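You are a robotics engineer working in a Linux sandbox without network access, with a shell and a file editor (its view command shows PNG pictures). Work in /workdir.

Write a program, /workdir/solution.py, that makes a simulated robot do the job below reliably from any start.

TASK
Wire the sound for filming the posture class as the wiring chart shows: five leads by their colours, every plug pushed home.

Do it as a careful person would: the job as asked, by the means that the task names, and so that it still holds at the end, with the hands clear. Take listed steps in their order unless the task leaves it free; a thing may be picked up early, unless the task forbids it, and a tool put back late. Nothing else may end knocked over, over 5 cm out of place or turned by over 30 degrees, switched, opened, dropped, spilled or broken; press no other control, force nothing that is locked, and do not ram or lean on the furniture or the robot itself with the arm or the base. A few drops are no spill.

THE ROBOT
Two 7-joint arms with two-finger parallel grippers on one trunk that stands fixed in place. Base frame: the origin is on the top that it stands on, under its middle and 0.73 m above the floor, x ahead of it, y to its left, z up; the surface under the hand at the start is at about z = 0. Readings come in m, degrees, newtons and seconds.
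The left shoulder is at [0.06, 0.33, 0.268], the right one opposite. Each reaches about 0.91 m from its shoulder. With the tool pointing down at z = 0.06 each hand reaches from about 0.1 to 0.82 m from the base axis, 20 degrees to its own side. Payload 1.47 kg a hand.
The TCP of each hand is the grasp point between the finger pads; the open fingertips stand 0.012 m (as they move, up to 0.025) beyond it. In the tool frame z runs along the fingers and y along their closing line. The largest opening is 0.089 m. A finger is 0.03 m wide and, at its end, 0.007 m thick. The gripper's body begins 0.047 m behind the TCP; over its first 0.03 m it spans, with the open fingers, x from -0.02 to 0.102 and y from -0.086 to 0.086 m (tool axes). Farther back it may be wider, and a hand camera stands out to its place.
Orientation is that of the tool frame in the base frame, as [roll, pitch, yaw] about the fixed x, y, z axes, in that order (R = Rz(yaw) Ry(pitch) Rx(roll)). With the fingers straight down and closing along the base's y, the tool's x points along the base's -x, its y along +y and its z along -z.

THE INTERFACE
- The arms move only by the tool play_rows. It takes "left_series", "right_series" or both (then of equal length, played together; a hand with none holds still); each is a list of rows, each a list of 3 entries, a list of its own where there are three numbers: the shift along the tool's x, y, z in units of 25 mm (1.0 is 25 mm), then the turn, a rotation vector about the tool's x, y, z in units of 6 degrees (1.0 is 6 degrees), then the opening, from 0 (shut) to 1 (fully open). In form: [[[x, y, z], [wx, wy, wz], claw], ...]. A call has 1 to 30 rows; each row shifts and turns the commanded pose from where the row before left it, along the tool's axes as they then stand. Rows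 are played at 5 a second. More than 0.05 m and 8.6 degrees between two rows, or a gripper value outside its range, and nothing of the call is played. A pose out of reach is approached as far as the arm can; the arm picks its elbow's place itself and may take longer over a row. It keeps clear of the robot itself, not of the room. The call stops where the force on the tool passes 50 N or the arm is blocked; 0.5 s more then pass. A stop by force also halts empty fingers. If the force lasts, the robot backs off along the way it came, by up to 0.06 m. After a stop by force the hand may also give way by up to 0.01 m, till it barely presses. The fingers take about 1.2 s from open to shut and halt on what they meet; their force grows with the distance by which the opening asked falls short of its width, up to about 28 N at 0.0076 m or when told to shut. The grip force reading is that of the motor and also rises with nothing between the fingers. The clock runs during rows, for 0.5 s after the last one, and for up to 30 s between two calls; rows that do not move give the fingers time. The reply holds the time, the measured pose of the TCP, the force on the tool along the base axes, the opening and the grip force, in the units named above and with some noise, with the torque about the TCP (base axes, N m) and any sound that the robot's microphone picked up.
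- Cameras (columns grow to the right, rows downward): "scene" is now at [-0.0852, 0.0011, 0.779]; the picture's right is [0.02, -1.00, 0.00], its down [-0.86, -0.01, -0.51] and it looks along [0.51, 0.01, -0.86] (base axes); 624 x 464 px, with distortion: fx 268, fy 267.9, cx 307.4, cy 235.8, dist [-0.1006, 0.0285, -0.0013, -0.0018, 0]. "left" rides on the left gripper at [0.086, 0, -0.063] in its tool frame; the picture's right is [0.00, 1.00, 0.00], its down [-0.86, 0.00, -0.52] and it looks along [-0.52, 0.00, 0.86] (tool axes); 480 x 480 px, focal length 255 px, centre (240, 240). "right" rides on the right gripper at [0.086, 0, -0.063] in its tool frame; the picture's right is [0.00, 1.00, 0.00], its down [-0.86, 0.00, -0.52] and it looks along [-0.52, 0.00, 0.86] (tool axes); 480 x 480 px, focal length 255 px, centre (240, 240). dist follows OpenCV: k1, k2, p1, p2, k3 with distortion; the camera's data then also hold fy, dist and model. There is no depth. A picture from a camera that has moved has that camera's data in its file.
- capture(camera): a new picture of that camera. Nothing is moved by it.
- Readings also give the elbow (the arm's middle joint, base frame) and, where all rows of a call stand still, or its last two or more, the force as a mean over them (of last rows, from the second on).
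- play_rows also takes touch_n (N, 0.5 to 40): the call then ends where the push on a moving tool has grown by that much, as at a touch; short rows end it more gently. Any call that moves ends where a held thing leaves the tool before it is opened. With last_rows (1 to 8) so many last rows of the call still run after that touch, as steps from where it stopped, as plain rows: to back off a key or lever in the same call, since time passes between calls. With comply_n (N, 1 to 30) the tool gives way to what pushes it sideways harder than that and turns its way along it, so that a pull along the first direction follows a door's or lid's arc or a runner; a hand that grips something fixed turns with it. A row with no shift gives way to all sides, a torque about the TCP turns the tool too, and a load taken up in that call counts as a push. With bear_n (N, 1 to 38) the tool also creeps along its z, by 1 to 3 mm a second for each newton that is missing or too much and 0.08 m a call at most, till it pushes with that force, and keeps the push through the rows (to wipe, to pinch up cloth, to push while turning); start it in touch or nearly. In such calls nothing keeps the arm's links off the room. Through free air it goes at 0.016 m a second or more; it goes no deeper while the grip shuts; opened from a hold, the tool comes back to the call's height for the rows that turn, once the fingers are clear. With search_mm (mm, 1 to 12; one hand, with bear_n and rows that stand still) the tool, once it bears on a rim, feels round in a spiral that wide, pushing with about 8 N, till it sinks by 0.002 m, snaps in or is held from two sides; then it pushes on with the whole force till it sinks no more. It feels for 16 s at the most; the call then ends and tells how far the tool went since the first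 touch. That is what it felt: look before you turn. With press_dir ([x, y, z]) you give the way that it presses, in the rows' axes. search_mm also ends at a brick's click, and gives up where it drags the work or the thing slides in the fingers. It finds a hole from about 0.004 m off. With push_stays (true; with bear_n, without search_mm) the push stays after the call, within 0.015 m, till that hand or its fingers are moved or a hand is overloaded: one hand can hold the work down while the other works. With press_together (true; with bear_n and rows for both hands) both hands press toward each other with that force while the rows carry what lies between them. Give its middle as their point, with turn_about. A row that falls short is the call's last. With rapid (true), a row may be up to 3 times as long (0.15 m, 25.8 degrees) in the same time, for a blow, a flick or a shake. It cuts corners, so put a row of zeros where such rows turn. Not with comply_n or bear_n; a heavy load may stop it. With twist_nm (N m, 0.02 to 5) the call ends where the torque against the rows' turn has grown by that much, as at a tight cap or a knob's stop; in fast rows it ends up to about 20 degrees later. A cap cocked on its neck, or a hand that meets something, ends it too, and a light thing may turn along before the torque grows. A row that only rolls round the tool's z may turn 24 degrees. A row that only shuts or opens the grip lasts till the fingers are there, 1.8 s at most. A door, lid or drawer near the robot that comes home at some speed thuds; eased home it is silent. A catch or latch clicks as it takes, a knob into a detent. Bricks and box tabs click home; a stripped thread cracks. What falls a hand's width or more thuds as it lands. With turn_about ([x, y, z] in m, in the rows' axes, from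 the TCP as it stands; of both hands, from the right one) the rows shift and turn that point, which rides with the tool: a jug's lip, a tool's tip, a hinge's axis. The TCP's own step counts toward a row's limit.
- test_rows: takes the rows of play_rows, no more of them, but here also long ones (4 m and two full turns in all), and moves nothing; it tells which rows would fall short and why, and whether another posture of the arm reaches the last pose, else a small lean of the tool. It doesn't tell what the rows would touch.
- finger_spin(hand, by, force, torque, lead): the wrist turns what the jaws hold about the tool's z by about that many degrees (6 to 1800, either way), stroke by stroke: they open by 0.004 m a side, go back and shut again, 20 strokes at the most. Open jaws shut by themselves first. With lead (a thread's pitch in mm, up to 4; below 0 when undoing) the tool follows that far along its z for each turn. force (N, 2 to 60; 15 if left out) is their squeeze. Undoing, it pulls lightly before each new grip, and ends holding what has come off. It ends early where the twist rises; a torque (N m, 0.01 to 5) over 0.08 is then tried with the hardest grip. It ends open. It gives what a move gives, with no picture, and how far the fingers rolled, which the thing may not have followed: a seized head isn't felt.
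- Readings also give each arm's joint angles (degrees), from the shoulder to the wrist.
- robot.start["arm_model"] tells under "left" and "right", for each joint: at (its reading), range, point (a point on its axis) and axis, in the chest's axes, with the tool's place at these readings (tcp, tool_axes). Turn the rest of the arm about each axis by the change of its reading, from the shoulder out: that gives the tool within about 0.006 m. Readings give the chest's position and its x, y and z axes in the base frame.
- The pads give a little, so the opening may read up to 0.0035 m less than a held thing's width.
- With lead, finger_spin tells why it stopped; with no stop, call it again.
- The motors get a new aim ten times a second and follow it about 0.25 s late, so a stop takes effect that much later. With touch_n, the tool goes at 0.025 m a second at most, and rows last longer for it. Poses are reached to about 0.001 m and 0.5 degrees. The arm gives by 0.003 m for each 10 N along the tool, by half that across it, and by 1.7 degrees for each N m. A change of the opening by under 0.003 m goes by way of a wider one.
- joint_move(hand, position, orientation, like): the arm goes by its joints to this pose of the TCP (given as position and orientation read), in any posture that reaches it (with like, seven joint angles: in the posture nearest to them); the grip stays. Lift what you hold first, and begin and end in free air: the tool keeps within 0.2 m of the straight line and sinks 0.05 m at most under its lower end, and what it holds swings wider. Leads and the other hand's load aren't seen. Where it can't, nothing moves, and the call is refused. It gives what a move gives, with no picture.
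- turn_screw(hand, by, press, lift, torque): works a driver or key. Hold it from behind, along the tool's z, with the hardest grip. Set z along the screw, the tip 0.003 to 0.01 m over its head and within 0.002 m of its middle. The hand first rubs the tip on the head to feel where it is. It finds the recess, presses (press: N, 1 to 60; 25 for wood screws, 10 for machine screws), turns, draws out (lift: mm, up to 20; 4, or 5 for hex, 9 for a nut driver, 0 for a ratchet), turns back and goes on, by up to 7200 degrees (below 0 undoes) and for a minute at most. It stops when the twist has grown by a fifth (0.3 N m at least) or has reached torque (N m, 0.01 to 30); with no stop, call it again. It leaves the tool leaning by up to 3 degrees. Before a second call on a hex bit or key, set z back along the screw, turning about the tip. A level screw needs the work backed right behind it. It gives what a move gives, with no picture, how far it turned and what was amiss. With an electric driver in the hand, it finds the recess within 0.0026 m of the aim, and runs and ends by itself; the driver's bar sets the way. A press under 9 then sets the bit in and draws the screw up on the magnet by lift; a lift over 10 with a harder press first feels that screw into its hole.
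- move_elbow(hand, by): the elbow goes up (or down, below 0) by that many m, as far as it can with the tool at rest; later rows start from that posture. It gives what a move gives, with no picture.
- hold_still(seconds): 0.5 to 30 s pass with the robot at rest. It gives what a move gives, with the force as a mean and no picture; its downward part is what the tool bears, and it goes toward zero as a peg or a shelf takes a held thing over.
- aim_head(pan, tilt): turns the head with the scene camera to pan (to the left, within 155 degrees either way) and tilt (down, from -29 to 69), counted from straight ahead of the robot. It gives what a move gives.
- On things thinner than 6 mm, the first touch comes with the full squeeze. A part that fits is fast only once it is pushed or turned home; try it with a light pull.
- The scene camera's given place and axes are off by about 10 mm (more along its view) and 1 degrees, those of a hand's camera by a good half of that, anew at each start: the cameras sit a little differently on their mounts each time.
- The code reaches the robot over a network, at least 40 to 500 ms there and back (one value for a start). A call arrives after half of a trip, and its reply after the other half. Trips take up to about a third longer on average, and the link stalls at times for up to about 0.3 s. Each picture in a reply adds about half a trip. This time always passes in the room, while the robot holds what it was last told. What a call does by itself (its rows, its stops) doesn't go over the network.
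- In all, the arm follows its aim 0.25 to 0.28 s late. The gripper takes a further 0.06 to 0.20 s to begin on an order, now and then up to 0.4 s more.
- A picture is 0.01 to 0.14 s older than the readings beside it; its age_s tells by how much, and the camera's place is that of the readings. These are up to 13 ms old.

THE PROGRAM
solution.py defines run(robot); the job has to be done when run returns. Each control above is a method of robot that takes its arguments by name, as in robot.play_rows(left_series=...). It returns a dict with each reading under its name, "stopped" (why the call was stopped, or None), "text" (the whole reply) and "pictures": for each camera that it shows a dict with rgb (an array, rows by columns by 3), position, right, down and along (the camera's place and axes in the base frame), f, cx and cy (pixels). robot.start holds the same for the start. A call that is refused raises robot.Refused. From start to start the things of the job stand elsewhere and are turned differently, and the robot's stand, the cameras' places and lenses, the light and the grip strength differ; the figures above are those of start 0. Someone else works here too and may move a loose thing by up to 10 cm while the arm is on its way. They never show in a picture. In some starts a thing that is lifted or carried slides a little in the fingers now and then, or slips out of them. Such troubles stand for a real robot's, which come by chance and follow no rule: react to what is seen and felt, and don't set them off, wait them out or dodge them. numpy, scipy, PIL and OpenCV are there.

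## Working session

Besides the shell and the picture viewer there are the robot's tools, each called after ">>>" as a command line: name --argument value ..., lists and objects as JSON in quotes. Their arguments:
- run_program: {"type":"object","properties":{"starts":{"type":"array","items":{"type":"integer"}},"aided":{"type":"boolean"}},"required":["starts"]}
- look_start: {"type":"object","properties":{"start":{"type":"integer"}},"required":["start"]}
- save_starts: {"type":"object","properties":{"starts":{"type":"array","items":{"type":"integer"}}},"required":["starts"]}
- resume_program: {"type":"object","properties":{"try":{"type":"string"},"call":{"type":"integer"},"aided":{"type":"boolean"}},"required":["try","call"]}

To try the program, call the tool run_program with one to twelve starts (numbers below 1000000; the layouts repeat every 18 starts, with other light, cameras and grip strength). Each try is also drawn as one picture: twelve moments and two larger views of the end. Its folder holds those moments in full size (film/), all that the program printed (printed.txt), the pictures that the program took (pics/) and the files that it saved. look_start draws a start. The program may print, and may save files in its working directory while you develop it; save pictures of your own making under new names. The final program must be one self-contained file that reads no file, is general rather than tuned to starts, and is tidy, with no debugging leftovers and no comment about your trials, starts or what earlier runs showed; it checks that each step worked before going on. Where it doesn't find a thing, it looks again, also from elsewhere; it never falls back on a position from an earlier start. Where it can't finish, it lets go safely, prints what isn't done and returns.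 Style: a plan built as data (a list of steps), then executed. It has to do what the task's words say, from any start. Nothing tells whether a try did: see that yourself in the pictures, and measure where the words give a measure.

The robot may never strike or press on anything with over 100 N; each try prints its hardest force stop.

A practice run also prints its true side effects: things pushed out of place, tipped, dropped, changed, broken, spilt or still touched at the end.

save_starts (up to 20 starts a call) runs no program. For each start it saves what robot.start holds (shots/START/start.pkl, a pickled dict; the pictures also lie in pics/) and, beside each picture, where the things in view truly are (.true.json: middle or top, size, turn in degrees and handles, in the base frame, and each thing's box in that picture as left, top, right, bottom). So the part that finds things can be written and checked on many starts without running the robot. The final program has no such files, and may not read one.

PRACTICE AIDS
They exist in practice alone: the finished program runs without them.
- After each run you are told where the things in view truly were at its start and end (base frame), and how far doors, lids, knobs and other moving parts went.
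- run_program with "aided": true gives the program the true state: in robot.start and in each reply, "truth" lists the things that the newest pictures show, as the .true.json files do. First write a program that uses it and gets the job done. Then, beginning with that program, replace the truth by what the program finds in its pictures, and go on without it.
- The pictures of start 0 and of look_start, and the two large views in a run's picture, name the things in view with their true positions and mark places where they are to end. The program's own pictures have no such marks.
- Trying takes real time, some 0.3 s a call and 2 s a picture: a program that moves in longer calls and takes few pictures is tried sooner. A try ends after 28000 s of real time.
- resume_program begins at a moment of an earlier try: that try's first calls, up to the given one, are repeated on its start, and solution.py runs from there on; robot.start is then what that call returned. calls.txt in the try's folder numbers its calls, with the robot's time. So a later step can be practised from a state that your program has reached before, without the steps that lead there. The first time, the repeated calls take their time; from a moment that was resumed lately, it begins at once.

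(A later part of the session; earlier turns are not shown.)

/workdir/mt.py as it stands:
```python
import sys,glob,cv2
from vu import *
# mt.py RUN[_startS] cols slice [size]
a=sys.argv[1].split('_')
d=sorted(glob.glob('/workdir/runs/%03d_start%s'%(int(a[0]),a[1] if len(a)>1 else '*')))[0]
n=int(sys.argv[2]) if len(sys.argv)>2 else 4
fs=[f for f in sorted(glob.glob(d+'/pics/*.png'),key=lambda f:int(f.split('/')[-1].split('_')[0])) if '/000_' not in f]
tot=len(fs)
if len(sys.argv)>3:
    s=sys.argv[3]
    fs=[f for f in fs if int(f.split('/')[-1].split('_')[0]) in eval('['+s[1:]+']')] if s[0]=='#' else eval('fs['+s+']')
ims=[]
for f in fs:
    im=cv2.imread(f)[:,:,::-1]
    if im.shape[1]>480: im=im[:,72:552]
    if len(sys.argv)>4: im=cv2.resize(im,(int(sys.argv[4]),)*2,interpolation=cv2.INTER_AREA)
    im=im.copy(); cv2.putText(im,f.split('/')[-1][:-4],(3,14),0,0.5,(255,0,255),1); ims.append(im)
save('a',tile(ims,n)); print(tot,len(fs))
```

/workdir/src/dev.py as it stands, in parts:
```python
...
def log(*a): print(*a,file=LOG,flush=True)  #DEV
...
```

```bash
        total += sum((view.tint(other) * gaps)[:275].sum() for other in LEADS if other != lead)
    return total


'''
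open('src/p3.py','w').write(s)
E
cat > src/p4.py <<'E'
# ---------------------------------------------------------------- grasps

GRIP_BACK = 0.022
CARRY_HEIGHT = 0.165


@dataclass(frozen=True)
class Grasp:
    """A way to take a lying plug: how far behind its shoulder, and how the hand is turned, leant and rolled."""
    back: float = GRIP_BACK
    skew: float = 0
    lean: float = 50
    roll: float = 0

    @property
    def penalty(self):
        return abs(wrap(2 * self.skew)) / 12 + abs(self.roll) / 4 + abs(self.back - 0.016) * 50

    @property
    def tread(self):
        """Half the length over which the pads come down beside the plug."""
        return 0.008 if self.lean > 40 else 0.016

    def gap(self, lead):
        a = np.radians(self.skew)
        return 2 * (lead.radius / abs(np.cos(a)) + self.tread * abs(np.tan(a)) + 0.0035)

    def pose(self, plug):
        """The hand's pose with the fingers astride the plug and their lowest corner just off what it lies on."""
        azimuth = azimuth_of(plug.direction) + self.skew
        roll = axis_rotation(heading(azimuth), np.radians(self.roll))
        R = roll @ leaning(azimuth, self.lean)
        p = plug.at(-self.back) - R @ [-FINGER_HALF * np.sign(self.lean), 0, FINGER_END]
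        outer = self.gap(plug.lead) / 2 + FINGER_THICK
        lowest = min((p + R @ [x, y, FINGER_END])[2] for x, y in product((-FINGER_HALF, FINGER_HALF), (-outer, outer)))
        return p + roll[:, 2] * (plug.shoulder[2] - plug.lead.radius + 0.0008 - lowest) / roll[2, 2], R

    def squared(self, plug):
        """The plug as it lies once the pads have shut on it."""
        direction = heading(azimuth_of(plug.direction) + wrap(2 * self.skew) / 2)
        return Plug(plug.lead, plug.at(-self.back) + direction * self.back, direction)

    def crowding(self, plug, views):
        """Square millimetres of cable under the fingers and between them."""
        centre = plug.at(-self.back) - UP * (plug.lead.radius - 0.003)
        half_width = self.gap(plug.lead) / 2 + FINGER_THICK
        grid = level_grid(centre, self.tread - 0.001, half_width, 0.001, azimuth_of(plug.direction) + self.skew)
        return covered(views, grid, plug).sum()


PLUGGING_GRASPS = [Grasp(skew=skew) for skew in (0, 10, -10, 20, -20, 30, -30)]
SHIFTING_GRASPS = [Grasp(back, skew + reverse, lean, roll)
                   for back, reverse in product((0.022, 0.014, 0.006, 0.033), (0, 180))
                   for skew, lean, roll in [*product((0, 15, -15, 30, -30), (50, 25, 0), (0,)),
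                                            *product((0, 15, -15), (0,), (10, -10, 18, -18))]]


def upright_pose(held, place, approach):
    """The hand's pose, reaching in towards that azimuth, with the held plug upright and its shoulder at the place."""
    R = leaning(approach + 180, -40)
    pointing = R @ held.direction
    R = axis_rotation(unit(pointing - UP), np.pi) @ axis_rotation(pointing, np.pi) @ R
    return place - R @ held.shoulder, R


def in_tool(plug, pose):
    return plug.carried(pose, (np.zeros(3), np.eye(3)))


def in_room(held, pose):
    return held.carried((np.zeros(3), np.eye(3)), pose)


def at_level(pose, z):
    return np.r_[pose[0][:2], z], pose[1]


def stops_between(a, b):
    """Stops on the way from one pose to another, the turn about the upright kept apart from the tipping."""
    swing = np.radians(wrap(azimuth_of(b[1][:, 1]) - azimuth_of(a[1][:, 1])))
    tip = Rotation.from_matrix((axis_rotation(UP, swing) @ a[1]).T @ b[1]).as_rotvec()
    count = int(max(abs(swing) / 0.55, norm(tip) / 0.55, norm(b[0] - a[0]) / 0.12)) + 1
    return [((a[0] + (b[0] - a[0]) * t, axis_rotation(UP, swing * t) @ a[1] @ Rotation.from_rotvec(tip * t).as_matrix()), 0.015)
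            for t in np.arange(1, count + 1) / count]


def picking_stops(pose):
    """Stops to look at a plug, take it and lift it."""
    return [(shifted(pose, UP * 0.09), 0.02), (shifted(pose, UP * 0.035), 0.002), (pose, 0.002),
            (at_level(pose, max(CARRY_HEIGHT, pose[0][2] + 0.06)), 0.015)]


def plugging_stops(start, held, socket, approach):
    """Stops from a pose in the air to before the socket, over it and into it."""
    home = upright_pose(held, socket.place, approach)
    hover = shifted(home, UP * (held.lead.pin + 0.018))
    before = at_level(shifted(hover, -heading(approach) * 0.085), max(CARRY_HEIGHT, hover[0][2]))
    return stops_between(start, before) + [(hover, 0.004), (home, 0.0005)]


@dataclass
class Move:
    """A planned pick; without an approach the plug is only to be shifted to a better place."""
    cost: float
    arm: Arm
    grasp: Grasp
    posture: np.ndarray
    approach: float = None


# ---------------------------------------------------------------- the workplace

SURVEY_STANDS = [((0.33, 0.25, 0.34), 0, 10), ((0.42, 0.40, 0.35), 120, 5), ((0.38, 0.04, 0.31), 50, 10),
                 ((0.17, -0.04, 0.21), 25, 58), ((0.3, -0.2, 0.34), 0, 10)]
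MORE_SURVEY_STANDS = [((0.46, 0.44, 0.38), 150, 5), ((0.3, 0.46, 0.33), 0, 20), ((0.24, -0.3, 0.23), 10, 50),
                      ((0.44, -0.3, 0.38), 60, 0)]
OVERVIEW_STANDS = [((0.25, 0.21, 0.38), 0, 12)]
MORE_OVERVIEW_STANDS = [((0.38, 0.3, 0.38), 0, 5), ((0.3, 0.46, 0.36), 0, 10), ((0.16, 0.06, 0.33), 0, 5), ((0.36, 0.04, 0.34), 30, 5)]


class Cell:
    """The robot at its table, with what it has seen there."""

    def __init__(self, robot):
        self.robot, self.reading = robot, robot.start
        self.arms = {name: Arm(self, name) for name in HANDS}
        self.sockets, self.views = {}, []

    def call(self, control, **arguments):
        try:
            reply = getattr(self.robot, control)(**arguments)
        except self.robot.Refused as refusal:
            log("refused", control, refusal, np.round(arguments.get("like", 0)), [a.joints.round() for a in self.arms.values()], arguments.get("hand"))  #DEV
            raise Refusal(f"{control} was refused: {refusal}") from None
        self.reading = {**self.reading, **reply}
        return reply

    def obstacles(self):
        """Upright boxes over the devices, the chart, the plugs that stand in sockets and the things to the right."""
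        wall = (0.95, 0, 0, 0.25, 1.0, 1.5)
        if len(self.sockets) < len(PANELS):
            return [wall, (0.46, 0, 0, 0.14, 0.55, 0.12), (0.48, 0.33, 0, 0.12, 0.18, 0.19), (0.78, 0, 0, 0.25, 1.0, 0.28),
                    (0.4, -0.8, 0, 0.25, 0.42, 0.06)]
        x, y, _ = self.sockets["MUSIC"].place
        boxes = [wall, (x + 0.3, y + 0.04, 0, 0.18, 0.22, 0.1), (x + 0.3, y + 0.04, 0, 0.135, 0.22, 0.27),
                 (0.3, y - 0.8, 0, 0.2, 0.42, 0.055), (0.7, -0.9, 0, 0.2, 0.42, 0.3)]
        for socket in self.sockets.values():
            for near, far, half_width, top in PANELS[socket.label].blocks:
                x, y, _ = socket.place + heading(socket.turn) * (near + far) / 2
                boxes.append((x, y, socket.turn, (far - near) / 2, half_width, top))
            if socket.lead:
                boxes.append((*socket.place[:2], 0, socket.lead.radius, socket.lead.radius, socket.place[2] + BODY + RELIEF))
        return boxes

    # ------------------------------------------------------------ looking

    def looks(self, stands):
        """Pictures from stands of (camera place, azimuth, tilt), given for the left arm and mirrored for the right."""
        views = []
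        for arm in sorted(self.arms.values(), key=lambda arm: arm.side * arm.pose[0][1]):
            for (x, y, z), azimuth, tilt in stands:
                try:
                    if y < 0.2:
                        arm.other.park()
                    arm.go(camera_pose((x, y * arm.side, z), azimuth * arm.side, tilt))
                    arm.set_gap(FULL_GAP)
                    views.append(arm.look())
                except Setback as setback:
                    log("stand", (x, y, z), setback)  #DEV
                    continue
        return views

    def survey(self):
        """Finds and names the empty sockets, and learns how the hand cameras sit."""
        arms, sightings, views = list(self.arms.values()), [], []
        wanted = [label for label in PANELS if label not in self.sockets or not self.sockets[label].lead]
        for stands in (SURVEY_STANDS, MORE_SURVEY_STANDS):
            new = self.looks(stands)
            views += new
            sightings += [(view, pixel) for view in new
                          for pixel in find_rings(view, np.array([0.45, 0, 0.045]), 0.2, 0.58, scales=(0.93, 1.1))]
            if not sightings:
                continue
            if not self.sockets:
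                for tolerance in (0.014, 0.004):
                    calibrate(arms, group_sightings(sightings, tolerance, 2))
            found = name_sockets(group_sightings(sightings, 0.002, 2), wanted)
            if len(found) == len(wanted):
                break
        else:
            raise Setback("not all of the sockets were found")
        for arm in arms:
            arm.white = colour_cast([view for view in views if view.arm is arm])
        for socket in found.values():
            self.sockets.setdefault(socket.label, socket)
        for socket in found.values():
            self.relocate(self.sockets[socket.label], socket.place, socket.turn)

    def relocate(self, socket, place, turn):
        """Notes a socket's new place; the other sockets of the mixer go with it."""
        R, old, by = axis_rotation(UP, np.radians(turn - socket.turn)), socket.place, turn - socket.turn
        for other in self.sockets.values():
            if other is socket or PANELS[other.label].blocks == PANELS[socket.label].blocks:
                other.place, other.turn = place + R @ (other.place - old), other.turn + by

    def ring_sightings(self, socket, views):
        """The socket's ring in those pictures that show it about where it was; farther off, its label must suit."""
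        sightings = []
        for view in views:
            for pixel in find_rings(view, socket.place, 0.008, 0.008, least=0.8)[:1]:
                place = view.at_height(pixel, socket.place[2])
                if norm(place - socket.place) < 0.005 or read_label(place, [view], list(PANELS))[0].argmax() == list(PANELS).index(socket.label):
                    sightings.append((view, pixel))
        return sightings

    def loose_plugs(self, lead, views):
        """The lead's plugs that lie on the table, the surest first."""
        plugs, boxes = [], self.obstacles()
        for score, plug in sorted((pair for view in views for pair in lying_plugs(view, lead)), key=lambda pair: -pair[0]):
            apart = all(norm(plug.at(-BODY / 2) - other.at(-BODY / 2)) > 0.015 for other in plugs)
            if score > 0.68 and apart and box_distance(plug.at(-BODY / 2), boxes[:3] + boxes[4:]) > 0:
                plugs.append(plug)
        return plugs

    def find_plugs(self, lead):
        """Looks over the table, and from more places if need be, for the lead's ends that are not plugged in."""
        wanted = 2 - sum(socket.lead == lead for socket in self.sockets.values())
        self.views = self.looks(OVERVIEW_STANDS)
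        plugs = self.loose_plugs(lead, self.views)
        if len(plugs) < wanted:
            self.views += self.looks(MORE_OVERVIEW_STANDS)
            plugs = self.loose_plugs(lead, self.views)
        return plugs[:wanted]

    # ------------------------------------------------------------ planning

    def has_room(self, grasp, plug):
        """Whether the hand fits at the plug, and the plug can turn square to the pads."""
        (p, R), balls, boxes = grasp.pose(plug), hand_balls(grasp.gap(plug.lead)), self.obstacles()
        tip = grasp.squared(plug).at(plug.lead.pin)
        return ((box_distance(p + balls[:, :3] @ R.T, boxes) - balls[:, 3]).min() > 0.002
                and (grasp.skew % 180 == 0 or box_distance(tip, boxes) > 0.003))

    def ranked(self, grasps, plug, views, most_crowding):
        """The grasps that have room and are not too crowded, as (penalty, grasp), the best first."""
        crowded = [(grasp.crowding(plug, views), grasp) for grasp in grasps if self.has_room(grasp, plug)]
        return sorted(((grasp.penalty + crowding / 4, grasp) for crowding, grasp in crowded if crowding <= most_crowding),
                      key=lambda pair: pair[0])

    def plan_plugging(self, plug, socket, views, most_crowding=12):
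        """The best way to take the plug so that it can go straight into the socket, if there is one."""
        best = None
        for (penalty, grasp), arm in product(self.ranked(PLUGGING_GRASPS, plug, views, most_crowding), self.arms.values()):
            pose = grasp.pose(plug)
            stops, held = picking_stops(pose), in_tool(grasp.squared(plug), pose)
            for approach, extra in ((0, 0), (15, 0.7), (-15, 1.5), (30, 2.5), (-30, 5), (45, 5), (-45, 8)):
                extra += penalty + 3 * socket.failed_approaches.count(approach)
                if best is not None and extra + 2 > best.cost:
                    continue
                chain, cost = arm.route(stops + plugging_stops(stops[-1][0], held, socket, approach),
                                        gap=grasp.gap(plug.lead), other_at=Arm.PARKED)
                cost += extra + norm(arm.pose[0] - stops[0][0][0]) * 2
                if chain and (best is None or cost < best.cost):
                    best = Move(cost, arm, grasp, chain[0], approach)
        return best

    def plan_shifting(self, plug, views):
        """The best way to take the plug at all, if there is one."""
        best = None
        for (penalty, grasp), arm in product(self.ranked(SHIFTING_GRASPS, plug, views, 60)[:40], self.arms.values()):
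            if best is not None and penalty + 1 > best.cost:
                break
            stops = picking_stops(grasp.pose(plug))
            chain, cost = arm.route(stops, gap=grasp.gap(plug.lead), other_at=Arm.PARKED)
            cost += penalty + norm(arm.pose[0] - stops[0][0][0]) * 4
            if chain and (best is None or cost < best.cost):
                best = Move(cost, arm, grasp, chain[0])
        return best

    def free_places(self, plug):
        """Places where the plug could be laid clear of cables and within its lead's reach, the nearest first."""
        anchors = [socket.place for socket in self.sockets.values() if socket.lead == plug.lead]
        others = [lead for lead in LEADS if lead != plug.lead]
        front = self.sockets["MUSIC"].place[0] - 0.1
        table = level_grid(np.array([0.24, 0, 0.003]), 0.2, 0.45, 0.003)
        clutter = covered(self.views, table, leads=others) + 0.3 * covered(self.views, table, plug, [plug.lead])
        clutter = cv2.blur(clutter, (19, 19))
        places = []
        for (row, column), turn in product(product(range(0, len(table), 8), range(0, table.shape[1], 8)), (0, 30, -30, 60, -60, 90, -90)):
            spot = np.r_[table[row, column, :2], plug.lead.radius]
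            step, direction = spot - plug.at(-GRIP_BACK), heading(azimuth_of(plug.direction) + turn)
            reach = all(norm(spot - anchor) < max(0.24, norm(plug.shoulder - anchor)) for anchor in anchors)
            if reach and 0.14 < spot[0] < front and abs(spot[1]) < 0.36:
                cost = norm(step) / 0.06 + max(-dot(step, plug.direction), 0) / 0.04 + abs(turn) / 25 + 150 * clutter[row, column]
                places.append((cost, Plug(plug.lead, spot + direction * GRIP_BACK, direction)))
        return [place for _, place in sorted(places, key=lambda pair: pair[0])]

    # ------------------------------------------------------------ handling

    def close_in(self, plug, socket, most_crowding):
        """Brings a hand over the plug and measures it from there; gives the plug and the move to make."""
        views, watcher = self.views, None
        for _ in range(4):
            move = self.plan_plugging(plug, socket, views, most_crowding) or self.plan_shifting(plug, views)
            if move is None:
                raise Setback(f"no hand can get at the {plug.lead.colour} plug")
            arm, (p, R) = move.arm, move.arm.linkage.pose(move.posture)
            log("move", plug.shoulder.round(3), round(float(azimuth_of(plug.direction))), arm.name, move.grasp, move.approach, round(move.cost, 1))  #DEV
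            if arm is watcher and norm(arm.pose[0] - p) < 0.04 and np.abs(arm.joints - move.posture).max() < 40:
                return plug, move
            if watcher is not None and watcher is not arm:
                watcher.rise(0.22)
            arm.other.park()
            arm.set_gap(0.055)
            arm.travel([move.posture])
            watcher, views = arm, [arm.look()]
            score, seen = match_plug(views[0], views[0].tint(plug.lead), plug.lead, plug.at(-0.016), UP,
                                     heading(azimuth_of(plug.direction) + np.arange(-40, 41, 10.0)))
            plug, misfit = fit_plug(seen, views, np.array([0.01, 0.01, 0.0001, 0.5, 0.002]))
            log("close", round(score, 2), round(misfit, 3)); truth(self, plug)  #DEV
            if score < 0.5 or misfit > 0.08:
                raise Setback(f"the {plug.lead.colour} plug is not where it was seen")
        raise Setback(f"no steady way to take the {plug.lead.colour} plug was found")

    def pick(self, plug, move):
        """Takes the plug and lifts it; gives it in the tool's axes."""
        arm, pose, width = move.arm, move.grasp.pose(plug), 2 * plug.lead.radius
        arm.set_gap(move.grasp.gap(plug.lead))
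        arm.slide(shifted(pose, UP * 0.09))
        if arm.slide(shifted(pose, UP * 0.02), touch_n=6):
            raise Setback(f"the hand met something over the {plug.lead.colour} plug")
        arm.slide(pose, step=0.004, touch_n=4)
        arm.set_gap(0.0)
        log("shut", arm.gap, ((arm.pose[0] - pose[0]) * 1000).round(1))  #DEV
        least = width - 0.002 if move.approach is not None else 0.003
        if not least < arm.gap < width + 0.002:
            arm.look()  #DEV
            raise Setback(f"the fingers shut to {arm.gap * 1000:.0f} mm on the {plug.lead.colour} plug")
        held = in_tool(move.grasp.squared(plug), arm.pose)
        arm.holding = Hold(plug, pose, arm.gap)
        arm.slide(picking_stops(pose)[-1][0])
        arm.check_hold()
        return held

    def lay_down(self, arm, socket=None):
        """Lays the held plug on a free part of the table, if possible so that it can be taken for the socket."""
        plug, taken = arm.holding.plug, arm.holding.pose
        arm.rise(CARRY_HEIGHT)
        arm.other.park()
        places = self.free_places(plug)
        for fussy, count in ((socket is not None, 25), (False, 150)):
            for place in places[:count]:
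                R = axis_rotation(UP, angle_about(UP, plug.direction, place.direction))
                pose = place.shoulder + R @ (taken[0] - plug.shoulder) + UP * 0.001, R @ taken[1]
                stops = stops_between(arm.pose, at_level(pose, CARRY_HEIGHT)) + [(shifted(pose, UP * 0.05), 0.01), (pose, 0.005)]
                chain, _ = arm.route(stops, first=arm.joints)
                if chain and not (fussy and self.plan_plugging(place, socket, []) is None):
                    log("lay", place.shoulder.round(3), round(float(azimuth_of(place.direction))))  #DEV
                    arm.follow(chain[:-1])
                    arm.slide(pose, step=0.005, touch_n=3)
                    return arm.let_go(2 * plug.lead.radius + 0.012)
        raise Setback(f"there is no free place for the {plug.lead.colour} plug")

    def watch(self, watcher, spot, approach, holder_at):
        """Brings the free hand's camera to see the spot from the side; tells whether it got there."""
        choices = []
        for side, off, (rise, distance), roll in product((1, -1), (12, -12, 30, -35), ((20, 0.2), (30, 0.24)), (0, 50, -50, 90, -90)):
            azimuth = approach + side * (90 - off)
            away = heading(azimuth) * np.cos(np.radians(rise)) + UP * np.sin(np.radians(rise))
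            camera = spot + distance * away
            R = axis_rotation(away, np.radians(roll)) @ camera_pose(camera, azimuth + 180, 102 - rise)[1]
            q, costs = watcher.options((camera - R @ CAMERA_AT, R), 0.02, other_at=holder_at)
            if len(q):
                costs = costs + norm(q - watcher.joints) / 150
                choices.append((costs.min() + abs(off - 12) / 15 + (rise - 20) / 8 + abs(roll) / 60, q[costs.argmin()]))
        try:
            watcher.travel([q for _, q in sorted(choices, key=lambda choice: choice[0])[:8]])
        except Setback:
            log("no watcher", len(choices))  #DEV
            return False
        return True

    def line_up(self, arm, held, socket, approach, watched):
        """Measures plug and ring, and moves till the pin is upright over the hole; gives the pose with the plug home."""
        lead, aim = held.lead, socket.place
        for _ in range(5):
            arm.slide(upright_pose(held, aim + UP * (lead.pin + 0.012), approach), touch_n=4)
            arm.check_hold()
            views = [arm.look()] + ([arm.other.look()] if watched else [])
            plug, misfit = held_plug(arm, in_room(held, arm.pose), views)
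            if misfit > 0.06 and watched:
                log("side view misfit", round(misfit, 3))  #DEV
                plug, misfit = held_plug(arm, in_room(held, arm.pose), views[:1])
            if misfit > 0.1:
                raise Setback(f"the {lead.colour} plug cannot be made out in the fingers")
            change = norm(plug.at(lead.pin) - in_room(held, arm.pose).at(lead.pin))
            held = in_tool(plug, arm.pose)
            sightings = self.ring_sightings(socket, views)
            if not sightings:
                raise Setback(f"the ring of {socket.label} is not to be seen where it was")
            places, rays = np.array([view.place for view, _ in sightings]), np.array([view.ray(pixel) for view, pixel in sightings])
            if len(sightings) == 2:
                aim = nearest_point(places, rays)
            else:
                seen = sightings[0][0].at_height(sightings[0][1], socket.place[2])
                along = unit(rays[0] * [1, 1, 0])
                aim = seen - along * np.clip(dot(seen - socket.place, along), -0.001, 0.001)
            log("hover", round(misfit, 3), "change", round(change * 1000, 1), "rings", [v.arm.name for v, _ in sightings], ((aim - socket.place) * 1000).round(1)); truth(self, plug)  #DEV
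            self.relocate(socket, np.r_[aim[:2], socket.place[2]], socket.turn)
            home = upright_pose(held, aim, approach)
            corner = np.array([-FINGER_HALF, 0, FINGER_END]) - held.shoulder
            depth = corner[0] * held.direction[2] - corner[2] * held.direction[0]
            if dot(corner, held.direction) < -BODY - 0.002 or depth > -0.0005 or not len(arm.options(home, -0.0005)[0]):
                log("grip", dot(corner, held.direction), depth)  #DEV
                raise Setback(f"the {lead.colour} plug sits badly in the fingers")
            if change < 0.0025 and norm((plug.at(lead.pin) - aim)[:2]) < 0.004:
                return home
        raise Setback(f"the {lead.colour} plug does not stay put in the fingers")

    def push_in(self, arm, home, pin):
        """Lowers the pin into the hole, feeling for it if it lands on the rim, and pushes the plug home."""
        def height():
            return arm.pose[0][2] - home[0][2]

        arm.slide(shifted(home, UP * (pin + 0.005)), step=0.004, touch_n=3)
        arm.slide(shifted(home, UP * (pin - 0.006)), step=0.002, touch_n=3)
        log("down", round(height() * 1000, 1), brief(arm))  #DEV
        if height() > pin + 0.003:
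            raise Setback("something lies over the socket")
        if height() > pin - 0.002:
            arm.look(); arm.other.look()  #DEV
            arm.play([STILL] * 3, bear_n=6, search_mm=3, press_dir=(-arm.pose[1][2]).tolist())
            log("search", ((arm.pose[0] - home[0]) * 1000).round(1), brief(arm))  #DEV
            if height() > pin - 0.003:
                raise Setback("the pin did not find the hole")
        for force in (22, 30):
            arm.check_hold()
            arm.slide(at_level(arm.pose, home[0][2] - 0.003 - force * 0.0003), step=0.003, touch_n=force)
            log("push", round(height() * 1000, 1), brief(arm))  #DEV
            if "snap" in self.reading["text"]:
                return True
        return False

    def plug_in(self, arm, held, socket, approach):
        """Carries the held plug to the socket, pushes it home and lets go."""
        for attempt in range(3):
            arm.other.park()
            stops = plugging_stops(arm.pose, held, socket, approach)
            chain, _ = arm.route(stops, first=arm.joints)
            if chain is None:
                raise Setback(f"there is no way to {socket.label} with the plug as it is held")
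            arm.follow(chain[:-2])
            arm.check_hold()
            watched = self.watch(arm.other, socket.place + UP * (held.lead.pin + 0.02), approach, chain[-2])
            if watched and arm.route(stops[-2:], first=arm.joints)[0] is None:
                log("watcher in the way")  #DEV
                arm.other.park()
                watched = False
            arm.follow(chain[-2:-1])
            try:
                home = self.line_up(arm, held, socket, approach, watched)
                snapped = self.push_in(arm, home, held.lead.pin)
            except Setback:
                socket.failed_approaches.append(approach)
                arm.slide(shifted(arm.pose, UP * 0.02))
                arm.slide(stops[-3][0])
                raise
            socket.lead, socket.home = held.lead, snapped
            arm.holding = None
            arm.set_gap(2 * held.lead.radius + 0.009)
            p, R = arm.pose
            arm.slide((p - heading(approach) * 0.04 + UP * 0.015, R))
            arm.slide((p - heading(approach) * 0.1 + UP * 0.09, R))
            arm.look(); truth(self, Plug(held.lead, socket.place, -UP))  #DEV
            return

    def recover(self):
        """After a setback: lays down what is still held, and takes the hands up."""
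        for arm in self.arms.values():
            if arm.holding and arm.gap > 0.003:
                try:
                    self.lay_down(arm)
                except Setback:
                    arm.slide(at_level(arm.pose, 0.03), step=0.005, touch_n=3)
            if arm.holding or arm.opening == 0:
                arm.let_go(arm.gap + 0.01)
            arm.rise(CARRY_HEIGHT)

    def connect(self, lead, labels, patience):
        """Takes one loose end of the lead: into its socket if it can be taken so, else to a better place."""
        sockets = [self.sockets[label] for label in labels if not self.sockets[label].lead]
        plugs = self.find_plugs(lead)
        if not plugs:
            raise Setback(f"no loose {lead.colour} plug is to be seen")
        if len(plugs) == 2 and (plugs[0].shoulder[1] > plugs[1].shoulder[1]) != (sockets[0].place[1] > sockets[1].place[1]):
            plugs.reverse()
        pairs = list(zip(plugs, sockets))
        plug, socket = next((pair for pair in pairs if self.plan_plugging(*pair, self.views)), pairs[0])
        log("==", lead.colour, socket.label, "t", self.reading["time"])  #DEV
        sightings = self.ring_sightings(socket, self.views)
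        if sightings:
            self.relocate(socket, np.mean([view.at_height(pixel, socket.place[2]) for view, pixel in sightings], axis=0), socket.turn)
        elif socket.failed_approaches:
            self.survey()
        plug, move = self.close_in(plug, socket, patience)
        held = self.pick(plug, move)
        if move.approach is None:
            self.lay_down(move.arm, socket)
        else:
            self.plug_in(move.arm, held, socket, move.approach)


# ---------------------------------------------------------------- the job

CHART = {RED: ("MIC", "MIC OUT"), YELLOW: ("CLIP", "CLIP OUT"), GREEN: ("MUSIC", "MUSIC OUT"),
         BLUE: ("CAM", "CAM IN"), PURPLE: ("SPKR", "SPKR IN")}


def run(robot):
    cell = Cell(robot)
    for arm in cell.arms.values():
        arm.rise(0.28)
    cell.survey()
    log([(a.mount * [1e3, 1e3, 1e3, 57, 57, 57]).round(1) for a in cell.arms.values()])
    views = cell.looks(OVERVIEW_STANDS)
    order = {lead: (overlaid(views, lead), np.mean([p.shoulder[0] for p in cell.loose_plugs(lead, views)[:2]] or [0])) for lead in LEADS}
    log({k.colour: np.round(v, 2).tolist() for k, v in order.items()})
    for lead in sorted(LEADS, key=lambda lead: min(order[lead][0], 10) / 20 - order[lead][1]):
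        for attempt in range(6):
            if all(cell.sockets[label].lead for label in CHART[lead]):
                break
            try:
                cell.connect(lead, CHART[lead], 12)
            except Setback as setback:
                log("SETBACK", setback)
                cell.recover()
    cell.looks(OVERVIEW_STANDS)
    print("home", sum(bool(s.lead and s.home) for s in cell.sockets.values()), "not:", [s.label for s in cell.sockets.values() if not (s.lead and s.home)])
E
cat > src/dev.py <<'E'
import re  #DEV
LOG=open('log.txt','w')  #DEV
def log(*a): print(*a,file=LOG,flush=True)  #DEV
def truth(cell,plug):  #DEV
    T=[t for t in cell.reading.get('truth',[]) if t['name']==plug.lead.colour+' plug']  #DEV
    c=plug.at((plug.lead.pin-0.038)/2)  #DEV
    if T: t=min(T,key=lambda t:norm(np.array(t['centre'])-c)); log('      true-est',((t['centre']-c)*1000).round(1),'tilt',t['tilt'],'est',round(float(np.degrees(np.arccos(-plug.direction[2]))),1))  #DEV
def brief(arm):  #DEV
    r=arm.cell.reading  #DEV
    return f"o={r[arm.name+'_orientation']} F={r[arm.name+'_force']} gap={arm.gap} "+' '.join(re.findall(r'heard: [a-z, ]+',r['text']))+' '+re.sub(r'stopped in row \d+ \(\w+ hand\): ','',r['stopped'] or '')[:50]  #DEV
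E
python3 - <<'E'
s=open('/workdir/src/p1.py').read()
s=s.replace("    lead: Lead = None\n","    lead: Lead = None\n    home: bool = False\n    failed_approaches: list = field(default_factory=list)\n").replace("import dataclass\n","import dataclass, field\n")
s=s.replace('''class Setback(Exception):''','''@dataclass
class Hold:
    """What a hand has taken: the plug as it lay, the hand's pose there, and the gap that the fingers shut to."""
    plug: Plug
    pose: tuple
    gap: float


class Setback(Exception):''')
s=s.replace("np.zeros(6), np.ones(3)\n","np.zeros(6), np.ones(3)\n        self.holding = None\n")
s=s.replace('''    def look(self):''','''    def check_hold(self):
        if self.holding and self.gap < self.holding.gap - 0.003:
            raise Setback(f"the {self.holding.plug.lead.colour} plug has slipped from the pads")

    def let_go(self, gap):
        self.holding = None
        self.set_gap(gap)
        self.rise(CARRY_HEIGHT)

    def look(self):''')
s=s.replace("CAMERA_SLANT = 31.2\n","CAMERA_SLANT = 31.2\nCARRY_HEIGHT = 0.165\n")
open('/workdir/src/p1.py','w').write(s)
s=open('/workdir/src/p4.py').read().replace("CARRY_HEIGHT = 0.165\n","")
open('/workdir/src/p4.py','w').write(s)
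E
cat > build.py <<'E'
import sys,glob
parts=sorted(glob.glob('/workdir/src/p[0-9].py'))
s=''.join(open(p).read() for p in parts)
if 'final' in sys.argv: s=''.join(l for l in s.splitlines(True) if '#DEV' not in l)
else: s+='\n\n'+open('/workdir/src/dev.py').read()
for a in sys.argv[1:]:
    if a.endswith('.py'): s+='\n'+open(a).read()
open('/workdir/solution.py','w').write(s); compile(s,'s','exec'); print(s.count('\n'),'lines')
E
python3 build.py; cat > t10.py <<'E'
from off import *
import sys
m=module('p1','p2','p3','p4','dev')
for st in map(int,sys.argv[1:]):
    cell,views,truth=survey(m,'runs/008_start%d/survey.pkl'%st)
    S=[(v,p) for v in views for p in m.find_rings(v,np.array([0.45,0,0.045]),0.15,0.55,scales=(0.93,1.1))]
    arms=list(cell.arms.values())
    for a in arms: a.white=m.colour_cast([v for v in views if v.arm is a])
    for tol in (0.014,0.004):
        G=m.group_sightings(S,tol,2); m.calibrate(arms,G)
    cell.sockets=m.name_sockets(G,list(m.PANELS)); cell.views=views
    for lead in m.LEADS:
        t=time.time()
        P=sorted(cell.loose_plugs(lead,views)[:2],key=lambda p:-p.shoulder[1]); K=sorted([cell.sockets[l] for l in m.CHART[lead]],key=lambda s:-s.place[1])
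        for p,k in zip(P,K):
            t=time.time(); mv=cell.plan_plugging(p,k,views) or cell.plan_shifting(p,views)
            print(st,lead.colour,round(m.overlaid(views[:3],lead)),p.shoulder[:2].round(2),round(m.azimuth_of(p.direction)),k.label,mv and (mv.arm.name[0],*vars(mv.grasp).values(),mv.approach,round(float(mv.cost),1)),round(time.time()-t,1))
E
python3 t10.py 0 6 16 2>&1 | tail -32
```

```text
1353 lines
0 red 0 [0.27 0.27] 80 MIC OUT ('r', 0.022, 10, 50, 0, 45, 14.6) 4.7
0 red 0 [ 0.19 -0.34] -100 MIC ('r', 0.022, 0, 50, 0, 0, 11.0) 4.1
0 yellow 0 [0.23 0.36] 80 CLIP OUT ('r', 0.022, 20, 50, 0, 15, 11.1) 3.2
0 yellow 0 [ 0.12 -0.13] -100 CLIP ('r', 0.022, -10, 50, 0, -15, 12.8) 2.7
0 green 0 [0.36 0.13] 90 MUSIC OUT ('r', 0.014, 0, 0, 0, None, 1.7) 2.6
0 green 0 [ 0.36 -0.34] -90 MUSIC ('l', 0.022, 10, 50, 0, 0, 11.6) 2.0
0 blue 0 [0.32 0.15] 70 CAM ('l', 0.022, 10, 50, 0, 0, 14.7) 4.3
0 blue 0 [ 0.28 -0.3 ] -90 CAM IN ('l', 0.022, 0, 50, 0, 0, 9.5) 2.8
0 purple 0 [0.3  0.36] 90 SPKR ('r', 0.022, 0, 50, 0, 0, 10.0) 2.3
0 purple 0 [ 0.32 -0.18] -90 SPKR IN ('l', 0.022, 0, 50, 0, 0, 9.0) 2.3
6 red 0 [0.24 0.3 ] 90 MIC OUT ('r', 0.022, 0, 50, 0, -15, 11.5) 4.5
6 red 0 [ 0.23 -0.32] -90 MIC ('l', 0.022, -10, 50, 0, 0, 11.1) 4.3
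6 yellow 0 [0.11 0.18] 90 CLIP OUT ('r', 0.022, 30, 50, 0, 15, 17.5) 1.6
6 yellow 0 [ 0.17 -0.32] -80 CLIP ('r', 0.022, -20, 50, 0, -15, 14.4) 2.8
6 green 0 [0.3  0.14] 80 MUSIC OUT ('r', 0.014, 0, 0, 0, None, 2.2) 4.9
6 green 0 [ 0.31 -0.33] -90 MUSIC ('l', 0.022, 0, 50, 0, 15, 12.0) 2.5
6 blue 0 [0.21 0.15] 90 CAM ('l', 0.022, 0, 50, 0, 0, 10.4) 2.5
6 blue 0 [ 0.2 -0.3] -90 CAM IN ('l', 0.022, -10, 50, 0, -30, 16.5) 3.5
6 purple 0 [0.39 0.31] 80 SPKR ('r', 0.022, 0, 0, 0, None, 3.3) 2.2
6 purple 0 [ 0.27 -0.22] -90 SPKR IN ('r', 0.022, 0, 50, 0, 45, 13.6) 2.3
16 red 19 [0.28 0.25] 80 MIC OUT ('r', 0.022, 10, 50, 0, 30, 12.4) 3.3
16 red 19 [ 0.21 -0.36] -90 MIC ('l', 0.022, -10, 50, 0, 0, 11.8) 2.9
16 yellow 0 [0.19 0.33] 90 CLIP OUT ('r', 0.022, 10, 50, 0, 15, 11.2) 2.4
16 yellow 0 [ 0.21 -0.17] -90 CLIP ('r', 0.033, 0, 50, 0, None, 8.2) 2.2
16 green 0 [0.36 0.15] 90 MUSIC OUT ('r', 0.022, 0, 50, 0, 0, 7.9) 1.3
16 green 0 [ 0.4  -0.33] -80 MUSIC ('r', 0.014, 0, 0, 0, None, 4.0) 1.6
16 blue 3 [ 0.36 -0.06] -30 CAM ('l', 0.022, 0, 50, 0, 0, 12.0) 4.3
16 blue 3 [ 0.16 -0.31] -110 CAM IN ('l', 0.022, 0, 50, 0, -15, 12.9) 3.8
16 purple 55 [0.33 0.25] 90 SPKR ('r', 0.022, 0, 50, 0, 0, 10.3) 3.3
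16 purple 55 [ 0.32 -0.3 ] -90 SPKR IN ('r', 0.022, 0, 50, 0, 15, 9.9) 2.6
```

```bash
cd /workdir && sed -i 's|abs(wrap(2 \* self.skew)) / 12|abs(wrap(2 * self.skew)) / 8|' src/p4.py && wc -l src/*.py && python3 build.py
```

```text
   10 src/dev.py
  464 src/p1.py
  211 src/p2.py
  129 src/p3.py
  537 src/p4.py
   86 src/t_job.py
   31 src/t_survey.py
 1468 total
1353 lines
```

>>> run_program --starts '[0,1,5,6,13,16]' --aided true

```text
start 0: the program ran to its end; ended at 1980 s after 1132 calls; force stops 0; side effects: none; picture: runs/011_start0/film.png
truly, at the start (base frame, m): red lead middle [0.231, -0.038, 0.003]; red plug middle [0.273, 0.26, 0.007], turned -11.0 degrees; red plug middle [0.193, -0.337, 0.007], turned 171.0 degrees; yellow lead middle [0.179, 0.111, 0.003]; yellow plug middle [0.231, 0.344, 0.006], turned 3.0 degrees; yellow plug middle [0.127, -0.122, 0.006], turned -5.0 degrees; green lead middle [0.365, -0.107, 0.003]; green plug middle [0.362, 0.118, 0.006], turned 4.0 degrees; green plug middle [0.366, -0.33, 0.006], turned 176.0 degrees; blue lead middle [0.278, -0.074, 0.003]; blue plug middle [0.307, 0.136, 0.009], turned 4.0 degrees; blue plug middle [0.284, -0.287, 0.006], turned -179.0 degrees; purple lead middle [0.309, 0.09, 0.003]; purple plug middle [0.301, 0.357, 0.008], turned 179.0 degrees; purple plug middle [0.317, -0.177, 0.008], turned 166.0 degrees; video camera middle [0.436, -0.179, 0.058], turned -93.0 degrees
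truly, at the end (base frame, m): red lead middle [0.376, 0.111, 0.048]; red plug middle [0.313, 0.123, 0.008], turned 118.0 degrees; red plug middle [0.415, 0.028, 0.056], turned 176.0 degrees; yellow lead middle [0.299, 0.19, 0.04]; yellow plug middle [0.209, 0.333, 0.01], turned -49.0 degrees; yellow plug middle [0.415, 0.066, 0.06], turned -128.0 degrees; green lead middle [0.297, -0.142, 0.007]; green plug middle [0.34, 0.076, 0.006], turned -23.0 degrees; green plug middle [0.309, -0.356, 0.006], turned -147.0 degrees; blue lead middle [0.275, -0.07, 0.003]; blue plug middle [0.28, 0.145, 0.006], turned 2.0 degrees; blue plug middle [0.283, -0.283, 0.006], turned 9.0 degrees; purple lead middle [0.266, 0.172, 0.009]; purple plug middle [0.124, 0.262, 0.008], turned 125.0 degrees; purple plug middle [0.316, -0.057, 0.008], turned -2.0 degrees; video camera middle [0.436, -0.179, 0.058], turned -93.0 degrees
home 1 not: ['MUSIC OUT', 'MIC', 'SPKR', 'MUSIC', 'CAM', 'CLIP OUT', 'MIC OUT', 'CAM IN', 'SPKR IN']

start 1: the program ran to its end; ended at 1680 s after 854 calls; force stops 0; side effects: none; picture: runs/011_start1/film.png
truly, at the start (base frame, m): red lead middle [0.26, -0.084, 0.003]; red plug middle [0.28, 0.217, 0.007], turned 170.0 degrees; red plug middle [0.251, -0.385, 0.008], turned 163.0 degrees; yellow lead middle [0.233, 0.11, 0.003]; yellow plug middle [0.295, 0.339, 0.006], turned -9.0 degrees; yellow plug middle [0.173, -0.12, 0.006], turned 148.0 degrees; green lead middle [0.355, -0.095, 0.003]; green plug middle [0.348, 0.13, 0.006], turned 5.0 degrees; green plug middle [0.361, -0.318, 0.006], turned 178.0 degrees; blue lead middle [0.2, -0.101, 0.004]; blue plug middle [0.099, 0.08, 0.006], turned -134.0 degrees;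 blue plug middle [0.229, -0.309, 0.006], turned -1.0 degrees; purple lead middle [0.316, -0.04, 0.003]; purple plug middle [0.326, 0.227, 0.007], turned 177.0 degrees; purple plug middle [0.309, -0.307, 0.007], turned -1.0 degrees; video camera middle [0.452, -0.245, 0.058], turned -83.0 degrees
truly, at the end (base frame, m): red lead middle [0.258, -0.114, 0.007]; red plug middle [0.268, 0.177, 0.008], turned -1.0 degrees; red plug middle [0.204, -0.366, 0.008], turned -148.0 degrees; yellow lead middle [0.173, -0.033, 0.007]; yellow plug middle [0.238, 0.187, 0.006], turned 168.0 degrees; yellow plug middle [0.143, -0.224, 0.006], turned -77.0 degrees; green lead middle [0.283, -0.14, 0.005]; green plug middle [0.306, 0.083, 0.006], turned -8.0 degrees; green plug middle [0.303, -0.351, 0.006], turned -137.0 degrees; blue lead middle [0.267, -0.089, 0.008]; blue plug middle [0.259, 0.123, 0.006], turned 10.0 degrees; blue plug middle [0.258, -0.301, 0.006], turned -175.0 degrees; purple lead middle [0.267, -0.128, 0.011]; purple plug middle [0.331, -0.122, 0.008], turned 73.0 degrees; purple plug middle [0.169, -0.307, 0.008], turned -11.0 degrees; video camera middle [0.452, -0.245, 0.058], turned -83.0 degrees
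home 0 not: ['CLIP', 'MUSIC', 'MIC', 'SPKR', 'MUSIC OUT', 'MIC OUT', 'CAM', 'CLIP OUT', 'CAM IN', 'SPKR IN']

start 5: the program ran to its end; ended at 2308 s after 1242 calls; force stops 0; side effects: none; picture: runs/011_start5/film.png
truly, at the start (base frame, m): red lead middle [0.271, -0.037, 0.003]; red plug middle [0.252, 0.265, 0.007], turned 4.0 degrees; red plug middle [0.288, -0.338, 0.007], turned -178.0 degrees; yellow lead middle [0.163, -0.014, 0.003]; yellow plug middle [0.119, 0.221, 0.006], turned 27.0 degrees; yellow plug middle [0.207, -0.249, 0.006], turned 18.0 degrees; green lead middle [0.359, -0.101, 0.003]; green plug middle [0.362, 0.123, 0.006], turned 2.0 degrees; green plug middle [0.355, -0.325, 0.006], turned 175.0 degrees; blue lead middle [0.243, -0.116, 0.003]; blue plug middle [0.251, 0.098, 0.006], turned 176.0 degrees; blue plug middle [0.238, -0.33, 0.006], turned 1.0 degrees; purple lead middle [0.312, 0.059, 0.003]; purple plug middle [0.293, 0.325, 0.008], turned -178.0 degrees; purple plug middle [0.332, -0.207, 0.008], turned 170.0 degrees; video camera middle [0.435, -0.24, 0.058], turned -89.0 degrees
truly, at the end (base frame, m): red lead middle [0.32, 0.076, 0.011]; red plug middle [0.216, 0.258, 0.008], turned -49.0 degrees; red plug middle [0.272, -0.171, 0.008], turned -72.0 degrees; yellow lead middle [0.238, -0.064, 0.005]; yellow plug middle [0.058, 0.064, 0.006], turned -108.0 degrees; yellow plug middle [0.266, -0.253, 0.006], turned -57.0 degrees; green lead middle [0.353, 0.159, 0.021]; green plug middle [0.309, 0.045, 0.01], turned 124.0 degrees; green plug middle [0.35, 0.084, 0.01], turned -139.0 degrees; blue lead middle [0.399, 0.142, 0.025]; blue plug middle [0.365, 0.017, 0.008], turned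 55.0 degrees; blue plug middle [0.449, 0.145, 0.014], turned 92.0 degrees; purple lead middle [0.341, 0.019, 0.004]; purple plug middle [0.357, -0.138, 0.008], turned 38.0 degrees; purple plug middle [0.37, -0.102, 0.008], turned -4.0 degrees; video camera middle [0.435, -0.24, 0.058], turned -89.0 degrees
home 0 not: ['CLIP OUT', 'MIC OUT', 'SPKR', 'MUSIC', 'CAM IN', 'MIC', 'CLIP', 'MUSIC OUT', 'CAM', 'SPKR IN']

start 6: the program ran to its end; ended at 1801 s after 1011 calls; force stops 10, the hardest at 52 N; side effects: none; picture: runs/011_start6/film.png
truly, at the start (base frame, m): red lead middle [0.238, -0.01, 0.003]; red plug middle [0.237, 0.292, 0.007], turned 1.0 degrees; red plug middle [0.237, -0.312, 0.007], turned 179.0 degrees; yellow lead middle [0.14, -0.069, 0.003]; yellow plug middle [0.109, 0.168, 0.006], turned 23.0 degrees; yellow plug middle [0.171, -0.306, 0.006], turned 15.0 degrees; green lead middle [0.3, -0.099, 0.004]; green plug middle [0.3, 0.125, 0.006], turned -8.0 degrees; green plug middle [0.31, -0.322, 0.006], turned 179.0 degrees; blue lead middle [0.203, -0.08, 0.003]; blue plug middle [0.204, 0.134, 0.006], turned 178.0 degrees; blue plug middle [0.204, -0.294, 0.006], turned 3.0 degrees; purple lead middle [0.327, 0.048, 0.004]; purple plug middle [0.385, 0.308, 0.008], turned -61.0 degrees; purple plug middle [0.274, -0.213, 0.008], turned 0.0 degrees; music player middle [0.399, 0.107, 0.054], turned -103.0 degrees
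truly, at the end (base frame, m): red lead middle [0.23, -0.09, 0.006]; red plug middle [0.232, 0.206, 0.008], turned 171.0 degrees; red plug middle [0.249, -0.369, 0.008], turned -39.0 degrees; yellow lead middle [0.14, -0.069, 0.003]; yellow plug middle [0.109, 0.168, 0.006], turned 11.0 degrees; yellow plug middle [0.169, -0.306, 0.006], turned -175.0 degrees; green lead middle [0.2, -0.163, 0.009]; green plug middle [0.188, 0.057, 0.006], turned 6.0 degrees; green plug middle [0.207, -0.377, 0.006], turned -151.0 degrees; blue lead middle [0.215, -0.021, 0.024]; blue plug middle [0.171, 0.142, 0.008], turned -92.0 degrees; blue plug middle [0.218, -0.23, 0.006], turned 3.0 degrees; purple lead middle [0.255, -0.146, 0.005]; purple plug middle [0.227, 0.113, 0.008], turned 179.0 degrees; purple plug middle [0.284, -0.403, 0.008], turned -19.0 degrees; video camera middle [0.403, -0.256, 0.058], turned -70.0 degrees
home 0 not: ['CLIP', 'MUSIC OUT', 'MIC', 'MUSIC', 'CAM', 'CLIP OUT', 'SPKR', 'MIC OUT', 'CAM IN', 'SPKR IN']

start 13: the program ran to its end; ended at 2160 s after 1301 calls; force stops 0; side effects: none; picture: runs/011_start13/film.png
truly, at the start (base frame, m): red lead middle [0.285, -0.061, 0.004]; red plug middle [0.289, 0.24, 0.007], turned 179.0 degrees; red plug middle [0.29, -0.361, 0.007], turned 2.0 degrees; yellow lead middle [0.199, -0.069, 0.003]; yellow plug middle [0.229, 0.168, 0.006], turned 166.0 degrees; yellow plug middle [0.17, -0.306, 0.006], turned -4.0 degrees; green lead middle [0.361, -0.121, 0.003]; green plug middle [0.372, 0.103, 0.006], turned 0.0 degrees; green plug middle [0.348, -0.344, 0.006], turned 173.0 degrees; blue lead middle [0.225, -0.133, 0.004]; blue plug middle [0.184, 0.076, 0.006], turned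 -156.0 degrees; blue plug middle [0.236, -0.345, 0.006], turned 2.0 degrees; purple lead middle [0.285, -0.159, 0.003]; purple plug middle [0.31, 0.106, 0.007], turned 1.0 degrees; purple plug middle [0.248, -0.423, 0.007], turned 174.0 degrees; video camera middle [0.435, -0.268, 0.058], turned -92.0 degrees
truly, at the end (base frame, m): red lead middle [0.379, 0.035, 0.045]; red plug middle [0.283, 0.271, 0.008], turned 64.0 degrees; red plug middle [0.414, -0.064, 0.056], turned -170.0 degrees; yellow lead middle [0.191, -0.072, 0.006]; yellow plug middle [0.213, 0.13, 0.006], turned -136.0 degrees; yellow plug middle [0.196, -0.253, 0.006], turned -54.0 degrees; green lead middle [0.397, 0.005, 0.048]; green plug middle [0.296, -0.179, 0.007], turned 134.0 degrees; green plug middle [0.381, 0.156, 0.02], turned 106.0 degrees; blue lead middle [0.24, -0.096, 0.016]; blue plug middle [0.294, -0.104, 0.008], turned 83.0 degrees; blue plug middle [0.2, -0.2, 0.006], turned 61.0 degrees; purple lead middle [0.392, -0.224, 0.039]; purple plug middle [0.329, -0.096, 0.016], turned -92.0 degrees; purple plug middle [0.253, -0.238, 0.008], turned -160.0 degrees; video camera middle [0.435, -0.268, 0.058], turned -92.0 degrees
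home 0 not: ['CLIP OUT', 'SPKR', 'MIC OUT', 'CLIP', 'MIC', 'CAM', 'MUSIC', 'MUSIC OUT', 'CAM IN', 'SPKR IN']

start 16: the program ran to its end; ended at 2640 s after 1382 calls; force stops 0; side effects: none; picture: runs/011_start16/film.png
truly, at the start (base frame, m): red lead middle [0.243, -0.057, 0.003]; red plug middle [0.277, 0.244, 0.007], turned -5.0 degrees; red plug middle [0.206, -0.357, 0.007], turned 172.0 degrees; yellow lead middle [0.2, 0.076, 0.003]; yellow plug middle [0.186, 0.315, 0.006], turned 5.0 degrees; yellow plug middle [0.214, -0.162, 0.006], turned -165.0 degrees; green lead middle [0.377, -0.092, 0.003]; green plug middle [0.357, 0.132, 0.006], turned 6.0 degrees; green plug middle [0.396, -0.314, 0.007], turned -139.0 degrees; blue lead middle [0.223, -0.111, 0.004]; blue plug middle [0.35, -0.054, 0.006], turned 57.0 degrees; blue plug middle [0.161, -0.303, 0.006], turned -12.0 degrees; purple lead middle [0.32, -0.028, 0.003]; purple plug middle [0.325, 0.239, 0.007], turned 178.0 degrees; purple plug middle [0.316, -0.295, 0.007], turned 0.0 degrees; music player middle [0.456, 0.102, 0.054], turned -92.0 degrees
truly, at the end (base frame, m): red lead middle [0.259, 0.007, 0.006]; red plug middle [0.273, 0.28, 0.008], turned -140.0 degrees; red plug middle [0.16, -0.225, 0.008], turned -87.0 degrees; yellow lead middle [0.265, 0.102, 0.005]; yellow plug middle [0.2, 0.327, 0.006], turned 30.0 degrees; yellow plug middle [0.267, -0.133, 0.006], turned -177.0 degrees; green lead middle [0.28, 0.004, 0.006]; green plug middle [0.306, 0.22, 0.006], turned -30.0 degrees; green plug middle [0.306, -0.198, 0.006], turned -126.0 degrees; blue lead middle [0.253, -0.197, 0.005]; blue plug middle [0.322, -0.131, 0.007], turned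 152.0 degrees; blue plug middle [0.242, -0.347, 0.006], turned -67.0 degrees; purple lead middle [0.271, -0.099, 0.018]; purple plug middle [0.184, 0.085, 0.007], turned -75.0 degrees; purple plug middle [0.229, -0.305, 0.008], turned -55.0 degrees; video camera middle [0.446, -0.224, 0.058], turned -79.0 degrees
home 0 not: ['CLIP OUT', 'SPKR', 'MIC', 'CAM', 'MIC OUT', 'CLIP', 'MUSIC OUT', 'CAM IN', 'MUSIC', 'SPKR IN']
```

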